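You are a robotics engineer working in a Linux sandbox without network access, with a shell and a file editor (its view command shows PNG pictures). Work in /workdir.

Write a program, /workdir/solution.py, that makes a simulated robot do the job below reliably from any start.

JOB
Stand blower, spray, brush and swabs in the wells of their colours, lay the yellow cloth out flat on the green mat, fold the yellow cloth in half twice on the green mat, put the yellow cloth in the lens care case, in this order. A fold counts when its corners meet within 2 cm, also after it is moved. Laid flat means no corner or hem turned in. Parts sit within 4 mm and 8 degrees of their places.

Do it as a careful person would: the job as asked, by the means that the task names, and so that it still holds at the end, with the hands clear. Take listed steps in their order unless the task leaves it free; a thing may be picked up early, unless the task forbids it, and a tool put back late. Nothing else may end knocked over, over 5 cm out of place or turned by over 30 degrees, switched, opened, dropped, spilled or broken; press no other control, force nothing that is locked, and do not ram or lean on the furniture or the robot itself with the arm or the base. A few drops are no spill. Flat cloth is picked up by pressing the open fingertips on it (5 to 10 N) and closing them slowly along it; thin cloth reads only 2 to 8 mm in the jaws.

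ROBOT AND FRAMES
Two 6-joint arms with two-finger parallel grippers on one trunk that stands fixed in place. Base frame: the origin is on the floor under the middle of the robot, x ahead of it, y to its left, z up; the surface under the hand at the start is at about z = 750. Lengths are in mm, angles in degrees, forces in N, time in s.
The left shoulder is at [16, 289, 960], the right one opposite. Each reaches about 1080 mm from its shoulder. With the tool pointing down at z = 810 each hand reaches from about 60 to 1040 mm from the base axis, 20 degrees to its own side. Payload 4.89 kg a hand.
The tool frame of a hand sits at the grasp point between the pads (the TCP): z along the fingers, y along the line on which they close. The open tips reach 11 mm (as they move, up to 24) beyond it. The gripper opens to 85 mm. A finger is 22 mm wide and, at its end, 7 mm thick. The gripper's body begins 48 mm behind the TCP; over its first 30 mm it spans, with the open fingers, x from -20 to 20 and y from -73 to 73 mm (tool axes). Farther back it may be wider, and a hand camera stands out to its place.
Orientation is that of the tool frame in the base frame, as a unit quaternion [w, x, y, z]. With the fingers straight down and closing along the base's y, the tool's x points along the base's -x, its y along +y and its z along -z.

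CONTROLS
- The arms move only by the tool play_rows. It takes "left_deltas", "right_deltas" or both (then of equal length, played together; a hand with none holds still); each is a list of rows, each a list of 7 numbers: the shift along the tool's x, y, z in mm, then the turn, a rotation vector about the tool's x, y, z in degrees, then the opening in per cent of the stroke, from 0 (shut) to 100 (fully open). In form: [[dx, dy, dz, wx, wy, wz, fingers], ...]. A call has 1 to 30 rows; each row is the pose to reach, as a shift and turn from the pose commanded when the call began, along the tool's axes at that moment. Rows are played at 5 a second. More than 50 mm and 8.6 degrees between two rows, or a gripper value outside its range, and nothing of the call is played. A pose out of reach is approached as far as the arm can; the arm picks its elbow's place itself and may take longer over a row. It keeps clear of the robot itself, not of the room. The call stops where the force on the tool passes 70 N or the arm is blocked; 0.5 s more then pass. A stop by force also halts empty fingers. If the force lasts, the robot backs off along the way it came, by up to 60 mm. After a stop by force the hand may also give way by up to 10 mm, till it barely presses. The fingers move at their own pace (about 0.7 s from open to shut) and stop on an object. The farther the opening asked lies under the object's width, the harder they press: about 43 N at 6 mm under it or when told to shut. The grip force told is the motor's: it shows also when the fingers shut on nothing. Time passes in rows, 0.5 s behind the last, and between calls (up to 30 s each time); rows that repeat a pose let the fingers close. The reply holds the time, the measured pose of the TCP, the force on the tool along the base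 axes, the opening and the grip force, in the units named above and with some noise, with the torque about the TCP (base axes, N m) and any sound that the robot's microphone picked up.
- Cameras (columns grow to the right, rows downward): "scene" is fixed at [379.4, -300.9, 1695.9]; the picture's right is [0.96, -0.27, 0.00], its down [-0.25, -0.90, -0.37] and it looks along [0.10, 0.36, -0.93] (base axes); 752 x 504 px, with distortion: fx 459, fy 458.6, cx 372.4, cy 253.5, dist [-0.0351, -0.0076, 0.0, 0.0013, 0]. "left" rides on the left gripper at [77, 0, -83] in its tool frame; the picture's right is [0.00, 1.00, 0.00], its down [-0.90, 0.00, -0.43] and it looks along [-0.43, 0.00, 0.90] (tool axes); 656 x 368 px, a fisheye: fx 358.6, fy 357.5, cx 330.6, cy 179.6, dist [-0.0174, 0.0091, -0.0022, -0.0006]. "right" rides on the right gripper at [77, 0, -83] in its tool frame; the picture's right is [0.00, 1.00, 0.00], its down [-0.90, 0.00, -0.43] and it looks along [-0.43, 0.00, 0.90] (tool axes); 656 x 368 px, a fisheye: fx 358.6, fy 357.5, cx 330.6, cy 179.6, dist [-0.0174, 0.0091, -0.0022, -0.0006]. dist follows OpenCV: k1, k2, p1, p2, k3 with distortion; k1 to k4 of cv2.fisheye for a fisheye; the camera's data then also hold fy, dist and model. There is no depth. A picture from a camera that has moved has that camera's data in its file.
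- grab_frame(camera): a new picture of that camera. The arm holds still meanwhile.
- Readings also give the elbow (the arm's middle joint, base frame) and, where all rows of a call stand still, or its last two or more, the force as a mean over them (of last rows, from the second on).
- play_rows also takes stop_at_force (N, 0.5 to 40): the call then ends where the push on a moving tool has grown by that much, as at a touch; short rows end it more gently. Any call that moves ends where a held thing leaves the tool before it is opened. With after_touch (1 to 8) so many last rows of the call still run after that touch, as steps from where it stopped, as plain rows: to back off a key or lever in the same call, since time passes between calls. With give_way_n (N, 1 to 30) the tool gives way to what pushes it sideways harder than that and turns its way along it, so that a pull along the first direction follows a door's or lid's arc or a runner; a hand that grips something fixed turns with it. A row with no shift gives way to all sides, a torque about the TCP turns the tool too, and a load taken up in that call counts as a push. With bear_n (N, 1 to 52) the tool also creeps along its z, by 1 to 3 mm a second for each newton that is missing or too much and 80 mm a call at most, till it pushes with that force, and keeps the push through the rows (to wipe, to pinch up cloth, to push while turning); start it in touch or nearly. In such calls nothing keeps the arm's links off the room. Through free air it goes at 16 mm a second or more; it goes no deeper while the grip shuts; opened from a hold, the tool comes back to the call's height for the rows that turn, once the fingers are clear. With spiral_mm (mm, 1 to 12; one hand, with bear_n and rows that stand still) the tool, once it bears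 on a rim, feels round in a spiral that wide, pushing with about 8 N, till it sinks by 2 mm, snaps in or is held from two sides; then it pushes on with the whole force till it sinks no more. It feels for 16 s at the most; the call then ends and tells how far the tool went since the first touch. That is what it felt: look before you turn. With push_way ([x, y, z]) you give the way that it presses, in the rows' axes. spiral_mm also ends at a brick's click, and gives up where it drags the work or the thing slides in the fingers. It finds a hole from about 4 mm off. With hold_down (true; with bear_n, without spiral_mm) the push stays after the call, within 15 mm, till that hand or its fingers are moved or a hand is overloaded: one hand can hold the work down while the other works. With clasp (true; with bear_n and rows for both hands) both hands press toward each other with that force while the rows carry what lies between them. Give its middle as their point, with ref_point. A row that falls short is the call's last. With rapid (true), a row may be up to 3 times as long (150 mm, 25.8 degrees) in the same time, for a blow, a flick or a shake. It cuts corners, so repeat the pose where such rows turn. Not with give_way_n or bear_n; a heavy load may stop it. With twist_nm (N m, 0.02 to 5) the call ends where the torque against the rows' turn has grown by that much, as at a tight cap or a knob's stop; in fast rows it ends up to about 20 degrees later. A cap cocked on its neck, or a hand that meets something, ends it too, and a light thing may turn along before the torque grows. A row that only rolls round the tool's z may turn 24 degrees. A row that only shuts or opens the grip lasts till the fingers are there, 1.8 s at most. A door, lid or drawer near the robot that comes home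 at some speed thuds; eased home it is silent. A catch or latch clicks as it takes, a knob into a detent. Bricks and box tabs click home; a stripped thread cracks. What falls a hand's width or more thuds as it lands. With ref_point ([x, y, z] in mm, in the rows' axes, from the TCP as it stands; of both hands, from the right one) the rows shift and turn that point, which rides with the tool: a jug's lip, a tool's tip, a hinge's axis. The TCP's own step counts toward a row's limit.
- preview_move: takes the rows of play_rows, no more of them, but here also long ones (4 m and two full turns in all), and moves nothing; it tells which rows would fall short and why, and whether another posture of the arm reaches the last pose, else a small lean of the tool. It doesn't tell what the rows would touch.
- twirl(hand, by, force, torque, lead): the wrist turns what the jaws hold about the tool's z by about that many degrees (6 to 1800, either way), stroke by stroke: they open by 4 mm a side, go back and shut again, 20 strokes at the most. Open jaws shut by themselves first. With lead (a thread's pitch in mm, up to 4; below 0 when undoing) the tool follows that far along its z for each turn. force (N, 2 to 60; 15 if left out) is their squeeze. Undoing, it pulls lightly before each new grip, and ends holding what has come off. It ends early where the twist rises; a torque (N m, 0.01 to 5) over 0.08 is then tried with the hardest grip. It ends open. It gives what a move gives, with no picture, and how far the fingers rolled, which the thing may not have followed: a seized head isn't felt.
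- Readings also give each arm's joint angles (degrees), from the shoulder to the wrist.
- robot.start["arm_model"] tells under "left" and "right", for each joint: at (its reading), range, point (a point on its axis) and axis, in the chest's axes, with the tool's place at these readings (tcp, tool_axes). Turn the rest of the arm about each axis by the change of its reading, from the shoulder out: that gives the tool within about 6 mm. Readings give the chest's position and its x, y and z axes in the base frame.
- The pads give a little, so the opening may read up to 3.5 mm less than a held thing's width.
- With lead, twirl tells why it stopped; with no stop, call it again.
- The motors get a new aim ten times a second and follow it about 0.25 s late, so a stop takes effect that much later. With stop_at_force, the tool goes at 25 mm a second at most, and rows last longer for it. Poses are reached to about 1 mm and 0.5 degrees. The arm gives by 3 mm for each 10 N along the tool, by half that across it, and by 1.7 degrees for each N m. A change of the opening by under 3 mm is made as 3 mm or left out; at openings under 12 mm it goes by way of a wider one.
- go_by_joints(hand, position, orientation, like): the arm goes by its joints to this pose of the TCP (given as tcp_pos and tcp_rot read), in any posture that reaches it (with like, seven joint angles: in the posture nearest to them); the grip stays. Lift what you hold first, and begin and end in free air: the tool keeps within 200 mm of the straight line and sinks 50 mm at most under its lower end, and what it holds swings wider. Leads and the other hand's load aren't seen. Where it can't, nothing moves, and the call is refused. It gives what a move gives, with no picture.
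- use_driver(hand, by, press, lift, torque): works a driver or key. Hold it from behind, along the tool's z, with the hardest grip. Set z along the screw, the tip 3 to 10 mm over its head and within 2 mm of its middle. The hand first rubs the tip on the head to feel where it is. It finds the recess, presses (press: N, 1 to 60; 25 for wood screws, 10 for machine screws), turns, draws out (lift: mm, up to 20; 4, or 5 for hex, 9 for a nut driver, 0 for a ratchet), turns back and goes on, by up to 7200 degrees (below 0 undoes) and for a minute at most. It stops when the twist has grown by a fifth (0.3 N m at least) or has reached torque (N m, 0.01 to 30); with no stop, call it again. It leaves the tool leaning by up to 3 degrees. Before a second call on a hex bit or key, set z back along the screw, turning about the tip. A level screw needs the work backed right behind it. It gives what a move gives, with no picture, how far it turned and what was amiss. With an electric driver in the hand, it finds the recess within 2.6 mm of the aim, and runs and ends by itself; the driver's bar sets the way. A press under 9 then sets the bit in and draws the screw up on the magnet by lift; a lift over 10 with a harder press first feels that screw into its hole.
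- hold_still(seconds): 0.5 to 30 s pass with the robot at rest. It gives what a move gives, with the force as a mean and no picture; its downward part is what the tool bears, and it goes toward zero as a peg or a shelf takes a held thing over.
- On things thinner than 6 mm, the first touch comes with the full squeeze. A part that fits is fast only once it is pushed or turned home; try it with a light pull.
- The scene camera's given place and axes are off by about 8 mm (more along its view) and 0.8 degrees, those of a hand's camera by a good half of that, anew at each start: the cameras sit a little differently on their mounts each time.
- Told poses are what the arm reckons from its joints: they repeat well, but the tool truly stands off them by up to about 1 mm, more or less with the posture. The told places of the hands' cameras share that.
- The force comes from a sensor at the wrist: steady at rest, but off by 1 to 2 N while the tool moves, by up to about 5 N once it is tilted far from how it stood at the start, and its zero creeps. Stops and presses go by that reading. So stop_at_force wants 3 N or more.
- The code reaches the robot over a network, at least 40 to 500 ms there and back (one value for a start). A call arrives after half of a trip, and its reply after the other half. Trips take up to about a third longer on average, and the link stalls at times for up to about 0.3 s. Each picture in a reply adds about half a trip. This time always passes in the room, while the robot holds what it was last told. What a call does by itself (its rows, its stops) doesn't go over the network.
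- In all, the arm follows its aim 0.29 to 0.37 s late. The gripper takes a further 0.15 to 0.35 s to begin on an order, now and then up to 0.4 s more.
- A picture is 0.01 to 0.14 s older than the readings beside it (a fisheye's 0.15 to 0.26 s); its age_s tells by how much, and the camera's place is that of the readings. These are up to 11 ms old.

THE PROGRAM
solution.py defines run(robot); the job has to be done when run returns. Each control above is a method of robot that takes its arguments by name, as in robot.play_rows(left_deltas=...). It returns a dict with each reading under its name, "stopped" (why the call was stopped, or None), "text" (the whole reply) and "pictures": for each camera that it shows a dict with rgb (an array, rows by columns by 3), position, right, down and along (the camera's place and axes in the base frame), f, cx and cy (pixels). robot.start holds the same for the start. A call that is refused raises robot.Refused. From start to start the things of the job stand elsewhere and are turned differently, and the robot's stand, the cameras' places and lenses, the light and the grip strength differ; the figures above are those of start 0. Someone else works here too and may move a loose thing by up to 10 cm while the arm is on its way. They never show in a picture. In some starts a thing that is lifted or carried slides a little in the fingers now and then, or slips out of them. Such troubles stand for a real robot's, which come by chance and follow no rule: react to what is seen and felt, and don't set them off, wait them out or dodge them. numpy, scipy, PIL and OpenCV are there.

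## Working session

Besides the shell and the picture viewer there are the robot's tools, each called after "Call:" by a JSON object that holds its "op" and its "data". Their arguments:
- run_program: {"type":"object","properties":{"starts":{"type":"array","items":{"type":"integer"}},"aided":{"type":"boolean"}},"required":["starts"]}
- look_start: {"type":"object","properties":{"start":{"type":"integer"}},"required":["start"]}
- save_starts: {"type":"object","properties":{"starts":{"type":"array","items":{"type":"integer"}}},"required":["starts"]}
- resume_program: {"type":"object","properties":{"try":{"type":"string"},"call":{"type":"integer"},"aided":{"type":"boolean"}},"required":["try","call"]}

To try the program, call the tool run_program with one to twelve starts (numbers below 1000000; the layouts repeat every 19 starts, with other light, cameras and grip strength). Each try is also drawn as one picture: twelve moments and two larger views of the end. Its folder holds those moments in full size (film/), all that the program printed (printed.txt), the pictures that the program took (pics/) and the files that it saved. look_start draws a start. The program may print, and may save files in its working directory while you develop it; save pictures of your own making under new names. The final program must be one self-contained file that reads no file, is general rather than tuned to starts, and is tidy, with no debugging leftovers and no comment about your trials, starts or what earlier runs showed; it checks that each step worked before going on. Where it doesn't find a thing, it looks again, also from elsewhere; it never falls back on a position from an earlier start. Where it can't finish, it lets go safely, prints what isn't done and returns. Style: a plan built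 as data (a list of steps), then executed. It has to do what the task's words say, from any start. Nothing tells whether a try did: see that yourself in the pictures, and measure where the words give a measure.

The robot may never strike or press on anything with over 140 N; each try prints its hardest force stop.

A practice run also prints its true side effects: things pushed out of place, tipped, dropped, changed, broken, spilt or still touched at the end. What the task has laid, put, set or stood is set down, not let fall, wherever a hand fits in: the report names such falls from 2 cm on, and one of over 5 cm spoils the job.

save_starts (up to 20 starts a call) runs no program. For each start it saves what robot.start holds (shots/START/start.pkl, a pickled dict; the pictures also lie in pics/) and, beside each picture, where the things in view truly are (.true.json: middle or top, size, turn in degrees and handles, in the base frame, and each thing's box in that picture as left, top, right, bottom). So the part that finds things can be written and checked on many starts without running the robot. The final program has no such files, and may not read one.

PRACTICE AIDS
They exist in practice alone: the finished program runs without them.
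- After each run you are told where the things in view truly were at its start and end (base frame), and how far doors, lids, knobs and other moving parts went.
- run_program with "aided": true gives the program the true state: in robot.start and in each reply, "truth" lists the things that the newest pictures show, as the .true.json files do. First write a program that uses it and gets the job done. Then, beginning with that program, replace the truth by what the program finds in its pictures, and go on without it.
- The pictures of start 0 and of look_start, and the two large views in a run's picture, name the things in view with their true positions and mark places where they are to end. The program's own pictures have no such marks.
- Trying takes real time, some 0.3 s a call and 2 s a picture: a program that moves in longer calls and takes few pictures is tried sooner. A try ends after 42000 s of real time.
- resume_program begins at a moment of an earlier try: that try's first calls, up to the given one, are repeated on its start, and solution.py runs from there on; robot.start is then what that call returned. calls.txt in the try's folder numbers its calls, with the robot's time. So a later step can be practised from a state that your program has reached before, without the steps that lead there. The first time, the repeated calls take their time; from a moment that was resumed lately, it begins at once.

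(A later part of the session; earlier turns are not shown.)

```bash
cd /workdir; cat dev/src/50_cloth.py | sed -n 420,680p; cat dev/src/90_main.py; cat dev/devhooks.py
```

```text
    rig.move(together(holding((left + right) / 2, 135, turn), holding(out, 135, square)), step=22, hold=2)
    note('GAPS hanging', gaps(ct('hanging')), [rig.width(h) for h in HANDS])
    if not all(rig.pinches(hand) for hand in HANDS):
        raise Slipped('the yellow cloth')
    arc = [holding(bend + unit(square + slant * share / 2) * run * share, low, square + slant * share, roll * share)
           for share in np.linspace(0, 1, 5)]
    rig.move(together(holding(out, low, square), *arc), step=13, hold=1)
    spy(rig, 'right'); note('GAPS held', gaps(ct('held')), [rig.width(h) for h in HANDS])
    release(rig, HANDS, 16, height=low * 0.65)
    return see_cloth(bench, middle)


def fold_once(bench):
    """Drapes the cloth from the middles of its side hems and lays it slanted, so that both arms reach across it."""
    for gap in (40.0, 46.0, 52.0, 42.0):
        cloth = bench.cloth
        if not is_flat(cloth, 14):
            raise Spoiled
        middles = []
        for hand in HANDS:
            near, far = (corner_of(cloth, x, OUTWARD[hand]) for x in (-1, 1))
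            ahead = bench.ridge * (CLOTH_SIDE - norm(far - near)) / 2
            middles.append((near + far) / 2 + turned([ahead, -OUTWARD[hand] * 16], cloth.angle))
        grips = facing(*middles, gap, 0)
        note('MIDDLES', middles)
        if still_there(bench, grips) and pinch(bench.rig, grips):
            break
        see_cloth(bench, cloth.middle)
    else:
        raise Spoiled
    middle, slant = bench.on_mat(0, -4), 35
    strip = drape(bench, slant, middle, 10, 0)
    bench.own_corners = [middle + turned([-CLOTH_SIDE / 4, y * CLOTH_SIDE / 2], bench.mat.angle + slant) for y in (-1, 1)]
    note('GAPS fold1', gaps(ct('fold1')), strip.size, strip.angle, strip.area / strip.size.prod())
    if not is_strip(strip):
        raise Spoiled


def crease_ends(strip):
    """The places on the strip's fold and on its hem between which it is folded again."""
    left, right = corner_of(strip, -1, 1), corner_of(strip, -1, -1)
    angle = heading(left - right) - 90
    middle = (left + right) / 2 + unit(angle) * 60
    return edge_along(strip, middle, unit(angle)), edge_along(strip, middle, -unit(angle))


def hem_seen(view, near, across):
    """Where the strip's outermost hem lies between the open fingers."""
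    plan = Plan(view, near, 50, MAT_Z + 1.5, 0.5)
    offsets = plan.xy[yellow_patch(plan)] - near
    aside = cross(across, offsets)
    depths = [(offsets[np.abs(aside - t) < 1] @ across).min(initial=25) for t in range(-12, 13, 4)]
    note('HEM', np.array(depths))
    return near + across * np.median(depths)


def bare_hem(rig, hem, across, v):
    """The right fingertips push the top layer back, then tip outward on to the lower hem; the left ones hold the strip."""
    def pressing(lean, edge, level):
        pose = rig.changed('right', lean=across * lean)
        return standing(pose, edge + across * 11 * unit(lean)[0], level)

    def press(*poses):
        rig.move({'left': [rig.aim['left']] * len(poses), 'right': poses}, step=3, hold=1, bear_n=v['force'])

    level = tip_of(rig.aim['right'])[2]
    press(pressing(0, hem + across * (v['contact'] - 1), level))
    edge = hem_seen(rig.view('right', v['force']), hem, across) + across * v['contact']; spy(rig, 'left'); ct('dragged')
    press(*[pressing(lean, edge, level - min(lean / 8, 1.5)) for lean in np.linspace(0, v['lean'], 5)])


def take_crease(rig, grips, hem, across, v):
    """Pinches the strip's fold and both its hems."""
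    flat = Pose(at(hem + across * v['start'], CLEAR_Z), grips['right'].yaw, 40.0)
    pin = grips['left']._replace(pos=grips['left'].pos - at(across * v['pin'], 0))
    touch_down(rig, {'left': pin, 'right': flat}, v['force']); spy(rig, 'right')
    bare_hem(rig, hem, across, v)
    if v['pin']:
        rig.go('left', rig.changed('left', 16))
        rig.go('left', *[backed(standing(grips['left'], grips['left'].pos, MAT_Z), k) for k in (25, 7)], hold=1)
    rig.move({hand: [rig.aim[hand]] for hand in HANDS}, hold=3, bear_n=7); spy(rig, 'right'); ct('pressed')
    return shut_on_cloth(rig, HANDS, 7)


def stretch(rig, strip):
    """Presses on both ends of the strip and draws them apart, which takes the pleats out of it."""
    along, half = unit(strip.angle + 90), strip.size[1] / 2
    touch_down(rig, facing(strip.middle + along * (half - 33), strip.middle - along * (half - 33), 64.0, 20), 7)
    stroke = at(along * (CLOTH_SIDE / 2 - half + 10), 0)
    rig.move({hand: [rig.changed(hand, pos=rig.aim[hand].pos + OUTWARD[hand] * stroke)] for hand in HANDS}, step=3, hold=1, bear_n=7)
    rig.move({hand: [rig.changed(hand, 45)] for hand in HANDS}, step=20)


def draw_taut(rig):
    """Brings the pinched crease level and stretches it."""
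    fold, hem = (tip_of(rig.aim[hand]) for hand in HANDS)
    across = unit(heading(fold - hem))

    def holding(span):
        return {hand: with_tips_at(rig.changed(hand, lean=across * lean), at(fold[:2] - across * back, MAT_Z + 70))
                for hand, lean, back in (('left', -25, 0), ('right', 25, span))}

    rig.move(together(holding(norm(fold - hem))), step=10, hold=1)
    rig.move(together(holding(norm(fold - hem) + 36)), step=2, stop_at_force=3)
    span = norm(tip_of(rig.aim['left']) - tip_of(rig.aim['right'])) - 2
    rig.move(together(holding(span)))
    note('TAUT2', norm(fold - hem), span, [rig.width(h) for h in HANDS]); spy(rig, 'right'); ct('taut')


def fold_again(bench):
    """Drapes the strip from the middles of its fold and of its hems."""
    rig = bench.rig
    for v in V['fold2']:
        strip = bench.cloth
        if not is_strip(strip):
            raise Spoiled
        fold, hem = crease_ends(strip)
        across = unit(heading(fold - hem))
        grips = facing(fold - across * 15, hem + across * 16, 40.0, 25)
        note('ENDS', fold, hem, v)
        if still_there(bench, grips):
            taken = v.get('take', take_crease)(rig, grips, hem, across, v)
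            spy(rig, 'right'); oc = ct('hem pinched'); note('TAKEN', taken, [rig.width(h) for h in HANDS])
            if taken and rig.width('right') > TWO_LAYERS:
                break
            release(rig, HANDS, 40)
            strip = see_cloth(bench, strip.middle)
            if not is_strip(strip, 45):
                raise Spoiled
            stretch(rig, strip)
        see_cloth(bench, strip.middle)
    else:
        raise Spoiled
    draw_taut(rig)
    middle = bench.on_mat(-25, HOME_Y)
    packet = drape(bench, 0, middle, 17, 25)
    bench.own_corners = [middle - turned([CLOTH_SIDE / 4] * 2, bench.mat.angle)]
    note('GAPS fold2', gaps(ct('fold2')), packet.size, packet.area / packet.size.prod()); peer(bench)
    if not is_packet(packet):
        raise Spoiled


# ---------------------------------------------------------------- packing

# Balls round the gripper and its camera, in the tool's axes: x, y, z, radius.
HAND_BALLS = np.array([(0, 25, -10, 14), (0, -25, -10, 14), (0, 48, -58, 24), (0, -48, -58, 24),
                       (0, 0, -105, 48), (0, 0, -165, 48), (77, 0, -92, 32)], float)


def hand_room(bench, pose):
    """The room between a hand in any pose and the things that stand about."""
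    balls = pose.pos + rotation(pose).apply(HAND_BALLS[:, :3])
    return min((np.min(np.hypot(np.maximum(norm(balls[:, :2] - place) - radius, 0), np.maximum(balls[:, 2] - top, 0)) - HAND_BALLS[:, 3])
                for place, radius, top in obstacles(bench)), default=100.0)


def tray_path(bench, way, roll):
    """Poses that comb the hanging packet over a wall of the tray and trail it out inside, along a heading."""
    wall = on_case(bench.case, TRAY_MIDDLE) - unit(way) * TRAY_SIZE[0] / 2
    yaw = wrap(way + roll, bench.rig.bearing('left', wall))
    return [standing(Pose(None, yaw, 0.0), wall + unit(way) * ahead, CASE_FLOOR_Z + rise)
            for ahead, rise in ((-26, 222), (-26, 104), (0, 102), (30, 96), (55, 78), (72, 55), (90, 32), (144, 14))]


def tray_way(bench):
    """The heading and the roll of the left hand with which the packet is best laid in the tray."""
    options = []
    for way, roll in itertools.product(wrap(bench.case.angle + np.array([0, 90, 180]), 20), (-90, 90)):
        path = tray_path(bench, way, roll)
        if all(bench.rig.reaches('left', pose) for pose in path):
            room = min(hand_room(bench, pose) for pose in path)
            options.append((min(room, 20) - 0.08 * abs(way - 20) - 0.02 * abs(path[0].yaw) - V['flip'] * roll / 90, way, roll))
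    note('ways', np.round(options).tolist())
    if not options:
        raise Trouble('the lens care case is out of reach')
    return max(options)[1:]


def fold_seen(view, near, outward):
    """The middle of the packet's thick fold, from a view along it."""
    plan = Plan(view, near, 50, MAT_Z + 9)
    offsets = plan.xy[yellow_patch(plan)] - near
    aside = cross(outward, offsets)
    return near + outward * np.median([(offsets[np.abs(aside - t) < 1] @ outward).max(initial=-20) for t in range(-14, 15, 4)])


def scoop(rig, hand, fold, outward, v):
    """Takes a fold with all its layers: one finger pins the cloth inside it, the other slides along the mat and pushes it up."""
    pin = at(fold - outward * v['depth'], MAT_Z + 7)

    def closed(gap, rock=None):
        rock = -np.degrees(np.arcsin(5.2 / (gap + 7))) if rock is None else rock
        pose = Pose(np.zeros(3), heading(outward) - 90, gap, outward * rock)
        return with_tips_at(pose, pin + at(outward * unit(rock)[0], unit(rock)[1]) * max(gap, 4) / 2 + UP * max(7 * unit(rock)[1], 0))

    first = closed(v['depth'] + 11.0)
    rig.go(hand, backed(first, 25), backed(first, 5), step=20, hold=1)
    rig.go(hand, rig.aim[hand], hold=5, bear_n=6); spy(rig, hand)
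    pin = pin + UP * (rig.aim[hand].pos[2] - first.pos[2])
    rig.go(hand, *[closed(gap) for gap in np.linspace(first.gap, 14, int(first.gap / 4) - 2)], hold=1, bear_n=6); spy(rig, hand)
    if v.get('rock'):
        rig.go(hand, closed(14, v['rock']), hold=1, bear_n=6); spy(rig, hand)
        rig.go(hand, closed(11, v['rock']), closed(11, 0), hold=1, bear_n=6)
    rig.go(hand, closed(0, 0 if v.get('rock') else -12), hold=1, bear_n=6); spy(rig, hand); pressed = rig.width(hand)
    with contextlib.suppress(Slipped):
        rig.go(hand, rig.changed(hand, 12, pos=rig.aim[hand].pos - at(outward * 5, 0), lean=(0.0, 0.0)), hold=2)
    note('SCOOP', pressed, rig.width(hand), pin, v); spy(rig, hand); ct('scooped')
    return rig.width(hand) > TWO_LAYERS and rig.pinches(hand)


def pack(bench):
    """Takes the packet by the middle of its last fold and trails it into the tray."""
    rig, hand = bench.rig, 'left'
    bench.park(other(hand))
    locate_case(bench, hand)
    tray_way(bench)
    for v in V['scoop']:
        packet = bench.cloth
        if not is_packet(packet):
            raise Spoiled
        bench.park(other(hand))
        outward = unit(packet.angle)
        edge = edge_along(packet, packet.middle, outward)
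        if view := still_there(bench, {hand: Pose(at(edge + unit(packet.angle + 90) * 25, CLEAR_Z), packet.angle - 90, 32.0)}):
            note('CREASE', edge, fold_seen(view, edge, outward))
            if scoop(rig, hand, fold_seen(view, edge, outward), outward, v) and not v.get('again'):
                break
            release(rig, [hand], 30, height=6)
        see_cloth(bench, packet.middle)
    else:
        raise Spoiled
    begin, bench.busy = rig.aim[hand]._replace(lean=(0.0, 0.0)), hand
    rig.go(hand, *[standing(begin, begin.pos[:2] - outward * back, MAT_Z + rise) for back, rise in ((5, 35), (30, 90), (45, 225))],
           step=20, hold=1)
    spy(rig, hand); note('GAPS hang', gaps(ct('hang')), rig.width(hand))
    for looks in (True, False):
        way, roll = tray_way(bench)
        path = tray_path(bench, way, roll)
        rig.go(hand, path[0], step=25, hold=2)
        if looks:
            bench.case = find_case([rig.view(hand), rig.view('scene')], bench.case.middle, 130) or bench.case
    rig.go(hand, path[1], step=20, hold=1)
    rig.go(hand, *path[2:], step=12, hold=1); spy(rig, hand); note('GAPS laid', gaps(ct('laid')), rig.force(hand), rig.width(hand), way, roll)
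    bench.busy = None
    release(rig, [hand], 12 + 2 * rig.width(hand), CASE_FLOOR_Z, 8)
    bench.own_corners = [on_case(bench.case, TRAY_MIDDLE) + turned([-CLOTH_SIDE / 4, np.sign(roll) * CLOTH_SIDE / 4], way)]
    check_packed(bench)


def check_packed(bench):
    bench.park('right')
    tray = on_case(bench.case, TRAY_MIDDLE)
    view = bench.look_at('left', tray, 1080)
    case = locate_case(bench, 'left', view)
    bench.cloth = packet = find_cloth([view], tray, CASE_FLOOR_Z) or see_cloth(bench, tray)
    note_cloth(packet); note('GAPS tray', gaps(ct('tray')), packet.size, packet.area / packet.size.prod())
    if not is_packet(packet) or box_distance(packet.outline, on_case(case, TRAY_MIDDLE), TRAY_SIZE, case.angle).max() > 0:
        raise Spoiled


# ---------------------------------------------------------------- the plan

# again: the step to go back to when this one finds the cloth out of shape.
Step = namedtuple('Step', 'name action again', defaults=[None])
MAKE_ROOM = 'make room on the mat'
PLAN = [
    Step('look over the table', survey),
    *[Step(f'stand the {item.name} in its well', functools.partial(stand_item, item=item)) for item in ITEMS],
    Step(MAKE_ROOM, make_room),
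    Step('check the items before the cloth', check_items),
    Step('lay the cloth out flat', lay_flat, MAKE_ROOM),
    Step('fold the cloth in half', fold_once, MAKE_ROOM),
    Step('fold the cloth in half again', fold_again, MAKE_ROOM),
    Step('put the cloth in the case', pack, MAKE_ROOM),
    Step('put the case back in its place', case_back),
    Step('check the items', check_items),
    Step('check the cloth', check_packed, MAKE_ROOM),
]
SETBACKS = 4


def execute(bench, plan):
    """Does the steps in their order and tells the names of those that are not done."""
    names = [step.name for step in plan]
    index, setbacks = 0, 0
    while index < len(plan):
        step = plan[index]
        try:
            step.action(bench)
            note('DONE', step.name); save_state(bench, str(index))
            index += 1
        except (Spoiled, Slipped, Blocked) as mishap:
            note('SETBACK', step.name, repr(mishap), traceback.format_exc()[-400:])
            if not isinstance(mishap, Spoiled):
                give_up_hold(bench)
            setbacks += 1
            if setbacks > SETBACKS:
                break
            index = names.index(step.again or step.name)
        except (Trouble, bench.rig.robot.Refused) as trouble:
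            print(f'Cannot {step.name}: {trouble}')
            break
    return names[index:]


def run(robot):
    bench = Bench(robot)
    undone = execute(bench, PLAN)
    with contextlib.suppress(Trouble, Slipped, Blocked, robot.Refused):
        if undone:
            give_up_hold(bench)
            case_back(bench)
        bench.park(*HANDS)
    print('Not done: ' + '; '.join(undone) if undone else 'The job is done.')


# ---- dev hooks
import os, pickle, time, traceback
np.set_printoptions(precision=2, suppress=True, linewidth=250, legacy='1.25')
T0 = time.time()
DEV = {'calls': 0, 't': 0, 'log': None, 'truth': None}
def note(*a):
    if DEV['log']: print(f"[{DEV['calls']} {DEV['t']:.1f}|{time.time()-T0:.0f}]", *[round(float(x), 2) if isinstance(x, (float, np.floating)) else x for x in a], file=DEV['log'], flush=True)
class Spy:
    def __init__(s, r): s.r = r; s.start = r.start; s.Refused = r.Refused; DEV['log'] = open('log.txt', 'w'); DEV['truth'] = r.start.get('truth')
    def __getattr__(s, n):
        def f(**k):
            rep = getattr(s.r, n)(**k); DEV['calls'] += 1; DEV['t'] = rep.get('time_s', DEV['t'])
            if 'truth' in rep: DEV['truth'] = rep['truth']
            return rep
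        return f
_view = Rig.view
def _spyview(s, camera, *a):
    v = _view(s, camera, *a); note('view', camera)
    pickle.dump({'pic': dict(v.picture), 'mount': s.mounts.get(camera), 'gap': s.width(camera) if camera in HANDS else 85., 'aim': {h: tuple(s.aim[h]) for h in HANDS}, 'truth': DEV['truth']}, open(f"v{DEV['calls']:03d}_{camera}.pkl", 'wb'))
    return v
Rig.view = _spyview
def truth(name, top=False):
    for t in DEV['truth'] or []:
        if t['name'] == name and ('top' in t) == top: return t
def ct(tag=''):
    t = truth('yellow cloth')
    if t is None: return None
    oc = np.array(t['own_corners']); note('TRUE', tag, oc.astype(int).tolist(), 'open', t['lies_open'], 'top', t['top_z'], 'sides', norm(oc - np.roll(oc, -1, 0)).round().tolist()); return oc
def save_state(b, tag):
    d = {k: v for k, v in b.__dict__.items() if k not in ('rig', 'outlooks')}
    d = {k: (('Spot', tuple(v)) if isinstance(v, Spot) else ('Cloth', tuple(v._replace(corners=[tuple(c) for c in v.corners]))) if isinstance(v, Cloth) else [i.name for i in v] if k == 'stood' else v) for k, v in d.items()}
    pickle.dump({'bench': d, 'mounts': b.rig.mounts, 'aim': {h: tuple(b.rig.aim[h]) for h in HANDS}, 'shoulder': b.rig.shoulder, 'readings': {k: v for k, v in b.rig.readings.items() if k != 'pictures'}}, open(f"state_{tag}.pkl", 'wb')); note('STATE', tag)
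def load_state(robot, path):
    d = pickle.load(open(path, 'rb')); r = robot.start
    robot.start = {**d['readings'], **r}
    b = Bench(robot)
    for k, v in d['bench'].items():
        setattr(b, k, Spot(*v[1]) if isinstance(v, tuple) and str(v[0]) == 'Spot' else Cloth(*v[1])._replace(corners=[Corner(*c) for c in v[1][1]]) if isinstance(v, tuple) and str(v[0]) == 'Cloth' else [i for i in ITEMS if i.name in v] if k == 'stood' else v)
    b.rig.mounts = d['mounts']; b.rig.aim = {h: Pose(*d['aim'][h]) for h in HANDS}
    return b
START = int(os.getcwd().split('start')[-1].split('_')[0]) if 'start' in os.getcwd() else -1
def note_cloth(c):
    oc = ct('seen')
    note('outline', 'area', c.area / CLOTH_SIDE**2, c.middle, c.size, c.angle, [(k.tip.astype(int).tolist(), int(k.angle), round(float(k.rise), 1), -1 if oc is None else int(norm(oc[:, :2] - k.tip).min())) for k in c.corners])
def spy(rig, h):
    aim = rig.aim[h]; rig.view(h); rig.aim[h] = aim
V = dict(tol2=22, flip=3, peer=False, fold2=[dict(start=-1, contact=6, lean=28, force=6, pin=0)] * 4, scoop=[dict(depth=d) for d in (29, 38, 24, 33)])
def peek(b, tag):
    b.rig.view('scene'); return ct(tag)
def gaps(oc):
    if oc is None: return None
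    return [int(round(norm(oc[i] - oc[j]))) for i, j in itertools.combinations(range(4), 2)]
def inspect(b, spots, tag, level=MAT_Z):
    """spots: hand -> (xy, yaw)"""
    rig = b.rig
    for h in HANDS:
        if h not in spots: b.park(h)
    for back, height in ((110, 150), (45, 170)):
        rig.move({h: rig.over(h, camera_over(xy, level + height, yaw, back), 850) for h, (xy, yaw) in spots.items()}, hold=2)
        for h in spots: rig.view(h); note('INSPECT', tag, h, xy_list(spots[h][0]))
def xy_list(p): return [round(float(x), 1) for x in p]

def peer(b, level=MAT_Z):
    if not V['peer']: return
    rig = b.rig; xy = b.own_corners[0]; b.park('left')
    for yaw in (0, 90):
        pose = camera_over(xy, level + 135, yaw, 125)
        if rig.reaches('right', pose): rig.go('right', *rig.over('right', pose, 830), hold=2); rig.view('right'); note('PEER', xy_list(xy), yaw)
```

```bash
cd /workdir; cat dev/src/30_motion.py
```

```text
# ---------------------------------------------------------------- the robot

OPEN = 85.0
POINTING_DOWN = Rot.from_matrix(np.diag([-1.0, 1.0, -1.0]))
CAMERA_BACK, CAMERA_UP = 77.0, 83.0
OUTWARD = {'left': 1.0, 'right': -1.0}

# yaw: heading from the camera to the fingers, which close across it; lean: where the fingertips point.
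Pose = namedtuple('Pose', 'pos yaw gap lean', defaults=[(0.0, 0.0)])


class Slipped(Exception):
    """What a hand held has left it."""


class Blocked(Exception):
    """A move ended against something."""


def rotation(pose):
    tilt = Rot.from_rotvec([pose.lean[1], -pose.lean[0], 0], degrees=True)
    return tilt * Rot.from_euler('z', pose.yaw, degrees=True) * POINTING_DOWN


def pose_at(pos, turn, like):
    """A place and a rotation as a pose, with the gap of another and the yaw that is nearest to its own."""
    axis = turn.apply([0, 0, 1])
    lean = axis[:2] / max(norm(axis[:2]), 1e-9) * np.degrees(np.arccos(np.clip(-axis[2], -1, 1)))
    yaw = -np.degrees((rotation(Pose(None, 0.0, 0.0, lean)).inv() * turn).as_rotvec()[2])
    return Pose(pos, wrap(yaw, like.yaw), like.gap, lean)


def between(a, b, share):
    return Pose(*(np.asarray(p, float) + (np.asarray(q, float) - p) * share for p, q in zip(a, b)))


def tip_reach(gap):
    """How far the fingertips stand out beyond the grasp point."""
    return 24 - 13 * (gap / OPEN) ** 2.5


def other(hand):
    return HANDS[1 - HANDS.index(hand)]


class Rig:
    """The two arms and three cameras, moved by poses in the base frame."""

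    def __init__(self, robot):
        self.robot = robot
        self.readings = dict(robot.start)
        self.mounts = {}
        chest = np.array(robot.start['chest position'])
        self.shoulder = {hand: chest + robot.start['arm_model'][hand]['point'][0] for hand in HANDS}
        self.aim = {hand: Pose(None, 0.0, min(self.width(hand), OPEN)) for hand in HANDS}
        for hand in HANDS:
            self.sync(hand)

    def pos(self, hand):
        return np.array(self.readings[hand + '_tcp_pos'], float)

    def force(self, hand):
        return np.array(self.readings[hand + '_contact_force'], float)

    def width(self, hand):
        return self.readings[hand + '_width']

    def sync(self, hand, pressing=0.0):
        """Takes the measured pose as the commanded one; a pressing arm has given way."""
        w, x, y, z = self.readings[hand + '_tcp_rot']
        turn = Rot.from_quat([x, y, z, w])
        self.aim[hand] = pose_at(self.pos(hand) + turn.apply([0, 0, 0.3 * pressing]), turn, self.aim[hand])

    def bearing(self, hand, xy):
        """The heading of the arm when its hand is over a place."""
        way = np.asarray(xy)[:2] - self.shoulder[hand][:2]
        return heading(way) + OUTWARD[hand] * np.degrees(np.arcsin(min(133 / norm(way), 1)))

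    def reaches(self, hand, pose, margin=12.0):
        axis = rotation(pose).apply([0, 0, 1])
        wrist = np.asarray(pose.pos) - 242 * axis
        bearing = self.bearing(hand, wrist)
        normal = at(unit(bearing + 90), 0)
        link = np.cross(axis, normal)
        knuckle = wrist - 100 * link / norm(link) - self.shoulder[hand]
        span = norm(knuckle - normal * (knuckle @ normal))
        return 150 < span < 817 - margin and abs(pose.yaw - bearing) < 165

    def yaws(self, hand, xy, yaw, period=180.0):
        """The equivalent yaws that the wrist can take over a place, the nearest to its present one first."""
        choices = wrap(yaw, 0, period) + period * np.arange(-4, 5)
        return sorted(choices[np.abs(choices - self.bearing(hand, xy)) < 160], key=lambda y: abs(y - self.aim[hand].yaw))

    def move(self, paths, step=45.0, hold=0, **options):
        """Moves hands together through equally many poses each; True if a touch that was asked for ended it."""
        rows = {hand: [self.aim[hand]] for hand in paths}
        for leg in zip(*paths.values()):
            starts = [rows[hand][-1] for hand in paths]
            count = max(max(norm(np.asarray(b.pos) - a.pos) / step,
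                            (abs(b.yaw - a.yaw) + norm(np.asarray(b.lean) - a.lean)) / 8.0, 1)
                        for a, b in zip(starts, leg))
            count = int(np.ceil(count))
            for hand, a, b in zip(paths, starts, leg):
                rows[hand] += [between(a, b, k / count) for k in range(1, count + 1)]
        rows = {hand: poses[1:] + poses[-1:] * hold for hand, poses in rows.items()}
        for _ in range(12):
            left = len(next(iter(rows.values())))
            if not left:
                return False
            size = int(np.ceil(left / np.ceil(left / 30)))
            played = self.play({hand: poses[:size] for hand, poses in rows.items()}, options)
            if played is None:
                return True
            rows = {hand: poses[played:] for hand, poses in rows.items()}
        raise Blocked('the move does not come to its end')

    def deltas(self, rows):
        """Poses for each hand as the robot takes them."""
        deltas = {}
        for hand, poses in rows.items():
            start, back = self.aim[hand].pos, rotation(self.aim[hand]).inv()
            deltas[hand + '_deltas'] = [
                [*back.apply(pose.pos - start).tolist(), *(back * rotation(pose)).as_rotvec(degrees=True).tolist(),
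                 float(np.clip(pose.gap / OPEN * 100, 0, 100))] for pose in poses]
        return deltas

    def play(self, rows, options):
        """Plays one call and tells how many of its rows are done; None after a touch that was asked for."""
        reply = self.robot.play_rows(**self.deltas(rows), **options)
        self.readings.update(reply)
        stopped = reply['stopped']
        for hand, poses in rows.items():
            self.aim[hand] = poses[-1]
            if stopped or 'bear_n' in options or norm(self.pos(hand) - poses[-1].pos) > 8:
                self.sync(hand, 0.0 if stopped else options.get('bear_n', 0.0))
        note('move', stopped, options, *[(hand, self.pos(hand), self.force(hand), self.width(hand)) for hand in rows])
        if not stopped:
            return len(poses)
        if 'left the tool' in stopped:
            pressing = 'bear_n' in options and 'spiral_mm' not in options
            if pressing or all(self.pinches(hand) for hand in rows):    # only a fold of cloth has settled in the jaws
                return int(re.search(r'row (\d+)', stopped)[1]) - 1
            raise Slipped(stopped)
        if 'stop_at_force' in options or 'spiral_mm' in options:
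            return None
        raise Blocked(stopped)

    def pinches(self, hand):
        """Whether jaws that are told to shut have something thin between them."""
        return self.aim[hand].gap < 7 and self.width(hand) > 0.3

    def go(self, hand, *poses, **options):
        return self.move({hand: poses}, **options)

    def changed(self, hand, rise=0.0, **parts):
        """The hand's commanded pose with some parts changed."""
        pose = self.aim[hand]._replace(**parts)
        return pose._replace(pos=pose.pos + np.array([0, 0, rise]))

    def over(self, hand, pose, height):
        """Up to a height, across at that height and down to a pose."""
        now = self.aim[hand]
        top = max(height, pose.pos[2])
        return [now._replace(pos=at(now.pos, max(now.pos[2], height))), pose._replace(pos=at(pose.pos, top)), pose]

    def settle(self, *hands):
        self.move({hand: [self.aim[hand]] for hand in hands}, hold=1)

    def picture(self, camera):
        return self.robot.grab_frame(camera=camera)['pictures'][camera]

    def view(self, camera, pressing=0.0):
        """A new picture; a hand that takes one is at rest, so its pose is read anew."""
        if camera in HANDS:
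            self.sync(camera, pressing)
        return View(self.picture(camera), self.mounts.get(camera), self.width(camera) if camera in HANDS else OPEN)


def camera_over(xy, height, yaw, back=0.0):
    """The pose that has the hand's camera at a height, `back` short of a place."""
    return Pose(at(np.asarray(xy) + unit(yaw) * (CAMERA_BACK - back), height - CAMERA_UP), yaw, OPEN)
```

```bash
cd /workdir; cat dev/src/40_items.py | sed -n 1,260p
```

```text
# ---------------------------------------------------------------- the work place

CLEAR_Z = 905.0     # a hand's grasp point at this height passes over everything on the table
ITEM_TRIES = 8


class Bench:
    """The robot and what is known of the things before it."""

    def __init__(self, robot):
        self.rig = Rig(robot)
        self.mat = None
        self.case = None
        self.case_home = None
        self.loose = {}     # item name -> where it stands on the table
        self.stood = []     # the items in their wells
        self.heap = np.zeros((0, 2))
        self.cloth = None
        self.ridge = 0      # which hem of the cloth was held last: 1 the far one, -1 the near one
        self.own_corners = []   # where the corners of the folded cloth lie
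        self.busy = None    # the hand that carries something
        self.outlooks = itertools.cycle([(0, 280), (-110, 400), (110, 170)])

    def on_mat(self, x, y):
        return self.mat.middle + turned([x, y], self.mat.angle)

    def idle_gap(self, hand):
        return self.rig.aim[hand].gap if hand == self.busy else OPEN

    def rest_pose(self, hand):
        return Pose(np.array([340.0, OUTWARD[hand] * 520, 1030.0]), 0.0, self.idle_gap(hand))

    def park(self, *hands):
        rig = self.rig
        away = [hand for hand in hands if norm(rig.aim[hand].pos - self.rest_pose(hand).pos) > 10]
        if away:
            rig.move({hand: rig.over(hand, self.rest_pose(hand), CLEAR_Z) for hand in away})

    def within_reach(self, hand, pose):
        """A pose, drawn toward the shoulder as far as needed."""
        for _ in range(40):
            if self.rig.reaches(hand, pose):
                break
            pose = pose._replace(pos=pose.pos + at(unit(heading(self.rig.shoulder[hand] - pose.pos)), 0) * 10)
        return pose

    def look(self, hand, pose):
        pose = pose._replace(gap=self.idle_gap(hand))
        self.rig.go(hand, *self.rig.over(hand, pose, CLEAR_Z), hold=2)
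        return self.rig.view(hand)

    def look_at(self, hand, xy, height, yaw=0.0):
        """A view with a place in the middle of the part of the picture that the fingers leave free."""
        return self.look(hand, self.within_reach(hand, camera_over(xy, height, yaw, 0.3 * (height - TABLE_Z))))

    def overview(self):
        """Views of the whole work place, from the scene camera and from both hands, each time from elsewhere."""
        ahead, aside = next(self.outlooks)
        self.park(*HANDS)
        return [self.rig.view('scene'), *[self.look_at(hand, self.on_mat(ahead, OUTWARD[hand] * aside), 1150) for hand in HANDS]]


def survey(bench):
    """Finds the mat, measures how the cameras sit, then finds the case, the items and the cloth."""
    rig = bench.rig
    start_views = [View(picture) for picture in rig.robot.start['pictures'].values()]
    bench.park(*HANDS)
    shots = [('scene', rig.picture('scene'))]
    ahead = np.array([600.0, 0.0])
    mat = find_mat([View(shots[0][1])], ahead, 500) or find_mat(start_views, ahead, 500)
    for hand in HANDS:
        if mat is None:
            mat = find_mat([bench.look_at(hand, ahead + [0, OUTWARD[hand] * 100], 1250)], ahead, 500)
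            bench.park(hand)
    if mat is None:
        raise Trouble('the green mat is not in sight')
    bench.mat = mat
    for yaw, height, back in ((80, 1010, 90), (0, 1100, 130), (-80, 1050, 110)):
        rig.move({hand: [camera_over(bench.on_mat(-40, OUTWARD[hand] * 240), height, OUTWARD[hand] * yaw, back)]
                  for hand in HANDS}, hold=2)
        shots += [(hand, rig.picture(hand)) for hand in HANDS]
    rig.mounts, misses = fit_mounts(shots, mat.middle)
    note('mounts', rig.mounts, len(misses), np.median(misses))
    views = [View(picture, rig.mounts[name]) for name, picture in shots]
    bench.mat = find_mat(views, mat.middle, 300) or mat
    bench.case = find_case(views[:1] + views[1::2], bench.on_mat(0, 250), 300)
    if bench.case is None:
        locate_case(bench, 'left')
    take_stock(bench, views[:1] + views[2::2], bench.on_mat(0, -280), 300)


def take_stock(bench, views, near, half):
    """Notes where the loose items and the cloth are."""
    for item in ITEMS:
        if item not in bench.stood:
            place = find_item(views, item, near, half, exclude=lambda xy: in_case(bench, xy))
            if place is not None:
                bench.loose[item.name] = place
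    plan = Plan(views[0], near, half, TABLE_Z + 15, 10.0)
    bench.heap = plan.xy[largest_patch(is_colour(plan.rgb, 'yellow'))]


def in_case(bench, xy):
    return box_distance(xy, bench.case.middle, CASE_SIZE, bench.case.angle) < 8


def locate_case(bench, hand, view=None):
    """Finds the case again: in a given view, then from above, then from everywhere."""
    near = bench.case.middle if bench.case else bench.on_mat(0, 250)
    case = view and find_case([view], near, 130)
    case = case or find_case([bench.look_at(hand, near, 1100)], near, 200)
    case = case or find_case(bench.overview(), bench.on_mat(0, 200), 450)
    if not case:
        raise Trouble('the lens care case is not in sight')
    bench.case = case
    return case


# ---------------------------------------------------------------- standing the items

def obstacles(bench, but=None):
    """Places, radii and top heights of what stands about."""
    things = [(bench.loose[i.name], i.width / 2, TABLE_Z + item_height(i))
              for i in ITEMS if i.name in bench.loose and i is not but]
    things += [(on_case(bench.case, i.well), i.width / 2, CASE_FLOOR_Z + item_height(i)) for i in bench.stood]
    return things


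def hand_clearance(bench, xy, yaw, but=None):
    """The room between a low hand (fingers, knuckles and camera) and the things that stand about."""
    room = [min(box_distance(place, xy, (34, 136), yaw), box_distance(place, xy - unit(yaw) * 70, (50, 40), yaw) + 25) - radius
            for place, radius, _ in obstacles(bench, but)]
    return min(room, default=100.0)


def grasp_yaw(bench, hand, item, place, liked):
    def merit(yaw):
        tips = place + np.outer([-1, 1], unit(yaw + 90)) * (item.width / 2 + 16)
        cloth = min(norm(bench.heap[:, None] - tips).min(initial=30.0), 30)
        return min(hand_clearance(bench, place, yaw, item), 25) + 0.4 * cloth - 0.02 * abs(yaw - liked)
    return max(bench.rig.bearing(hand, place) + np.arange(-140, 141, 10), key=merit)


def carry_path(bench, item, start, goal):
    """Poses that take an item from one pose to another, as low as the things on the way allow."""
    count = int(max(norm(goal.pos[:2] - start.pos[:2]) / 15, 1)) + 1
    poses = [between(start, goal, share) for share in np.linspace(0, 1, count + 1)]
    xy = np.array([pose.pos[:2] for pose in poses])
    foot = np.full(len(xy), MAT_Z + 12)
    foot[box_distance(xy, bench.case.middle, CASE_SIZE, bench.case.angle) < 45] = CASE_TOP_Z + 14
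    if len(bench.heap):
        foot[norm(xy[:, None] - bench.heap).min(axis=1) < item.width / 2 + 12] = TABLE_Z + 70
    for place, radius, top in obstacles(bench, item):
        for k, pose in enumerate(poses):
            if norm(xy[k] - place) < radius + item.width / 2 + 8 or \
                    box_distance(place, xy[k], (30, item.width + 24), pose.yaw) < radius + 4:
                foot[k] = max(foot[k], top + 10)
            elif box_distance(place, xy[k], (40, 140), pose.yaw) < radius + 6:
                foot[k] = max(foot[k], top - item.grip_height - 5)
    foot = ndimage.maximum_filter1d(foot, 3)
    foot = np.max(foot - 15 * np.abs(np.arange(len(xy))[:, None] - np.arange(len(xy))), axis=1)
    lifted = [pose._replace(pos=at(pose.pos, z + item.grip_height)) for pose, z in zip(poses, foot)]
    bends = [k for k in range(len(xy)) if k in (0, len(xy) - 1) or abs(foot[k - 1] - 2 * foot[k] + foot[k + 1]) > 1]
    return [lifted[k] for k in bends] + [goal]


def holds(rig, hand, item):
    return -4.5 < rig.width(hand) - item.width < 7


def backed(pose, length):
    """A pose drawn back along its fingers."""
    return pose._replace(pos=pose.pos - rotation(pose).apply([0, 0, length]))


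def seize(bench, hand, item, grip):
    """Goes on to a grip and shuts the fingers on an item; False if they meet something or miss it."""
    rig = bench.rig
    if not rig.go(hand, grip, step=5, stop_at_force=5):
        rig.go(hand, grip._replace(gap=item.width + 6), grip._replace(gap=item.width - 7), hold=1)
        if holds(rig, hand, item):
            bench.loose.pop(item.name, None)
            bench.busy = hand
            return True
    rig.go(hand, rig.changed(hand, gap=grip.gap), backed(grip, 70))
    return False


def let_go(bench, hand, item):
    """Opens the fingers round an item and draws them clear of it."""
    rig, bench.busy = bench.rig, None
    loose = rig.changed(hand, gap=min(item.width + 24, 60))
    rig.go(hand, loose, hold=2)
    rig.go(hand, backed(loose, item_height(item) - item.grip_height + 35), step=15)


def put_down(bench, hand, item):
    """Lowers the held item till it touches, and lets go."""
    bench.rig.go(hand, bench.rig.changed(hand, -45), step=4, stop_at_force=4)
    let_go(bench, hand, item)


def set_down(bench, hand, item):
    """Stands the held item on a free place of the mat; it may hang lower in the fingers than it was taken."""
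    rig, place = bench.rig, free_spot(bench, item)
    above = rig.changed(hand, pos=at(place, MAT_Z + item.grip_height + 10))
    rig.go(hand, *[pose._replace(pos=pose.pos + 25 * UP) for pose in carry_path(bench, item, rig.aim[hand], above)], step=30)
    put_down(bench, hand, item)
    bench.loose[item.name] = place


def room_at(bench, item, xy):
    """How far a place is from the other things."""
    return min(*[norm(xy - place) - radius for place, radius, _ in obstacles(bench, item)],
               box_distance(xy, bench.case.middle, CASE_SIZE, bench.case.angle) + 20,
               norm(bench.heap - xy).min(initial=200.0) + 20)


def mat_places(bench):
    return [bench.on_mat(x - 10, y - 20) for x, y in grid((80, 20), (100, 20))]


def free_spot(bench, item):
    """A place on the mat, clear of other things, that both hands reach."""
    places = [xy for xy in mat_places(bench) if all(bench.rig.reaches(h, Pose(at(xy, CLEAR_Z), 0.0, OPEN), 25) for h in HANDS)]
    return max(places, key=lambda xy: min(room_at(bench, item, xy), 95) - 0.05 * norm(xy - bench.on_mat(-40, -60)))


def nearest_hand(bench, xy):
    return min(HANDS, key=lambda hand: norm(xy - bench.rig.shoulder[hand][:2]))


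def tug_cloth_off(bench, hand, item):
    """Draws the cloth a little away from an item that it touches."""
    rig, place = bench.rig, bench.loose[item.name]
    view = bench.look(hand, camera_over(place, 1030, rig.yaws(hand, place, heading(bench.heap.mean(axis=0) - place), 360)[0], 12))
    plan = Plan(view, place, 150, TABLE_Z + 25, 2.0)
    yellow = ndimage.binary_opening(is_colour(plan.rgb, 'yellow'), np.ones((3, 3)))
    note('cloth gap', norm(plan.xy[yellow] - place).min(initial=99.0) - item.width / 2)
    if norm(plan.xy[yellow] - place).min(initial=99.0) > item.width / 2 + 8:
        return
    inner = plan.xy[ndimage.binary_erosion(yellow, iterations=7)]
    for xy in sorted(inner, key=lambda xy: abs(norm(xy - place) - 55))[:400:10]:
        end = xy + unit(heading(bench.heap.mean(axis=0) - place)) * 45
        for yaw in rig.yaws(hand, xy, heading(place - xy), 45):
            if all(hand_clearance(bench, p, yaw) > 12 and rig.reaches(hand, Pose(at(p, CLEAR_Z), yaw, 0.0)) for p in (xy, end)):
                if pinch(rig, {hand: Pose(at(xy, CLEAR_Z), yaw, 40.0)}):
                    rig.go(hand, rig.changed(hand, pos=at(end, rig.aim[hand].pos[2] + 10)), step=8)
                    release(rig, [hand], 44)
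                return


def pick_item(bench, hand, item, liked_yaw):
    """Takes an upright item from the table; False if it is not standing where it was last seen, or is missed."""
    rig = bench.rig
    gap = item.width + 24
    if norm(bench.heap - bench.loose[item.name]).min(initial=99.0) < item.width / 2 + 25:
        tug_cloth_off(bench, hand, item)
```

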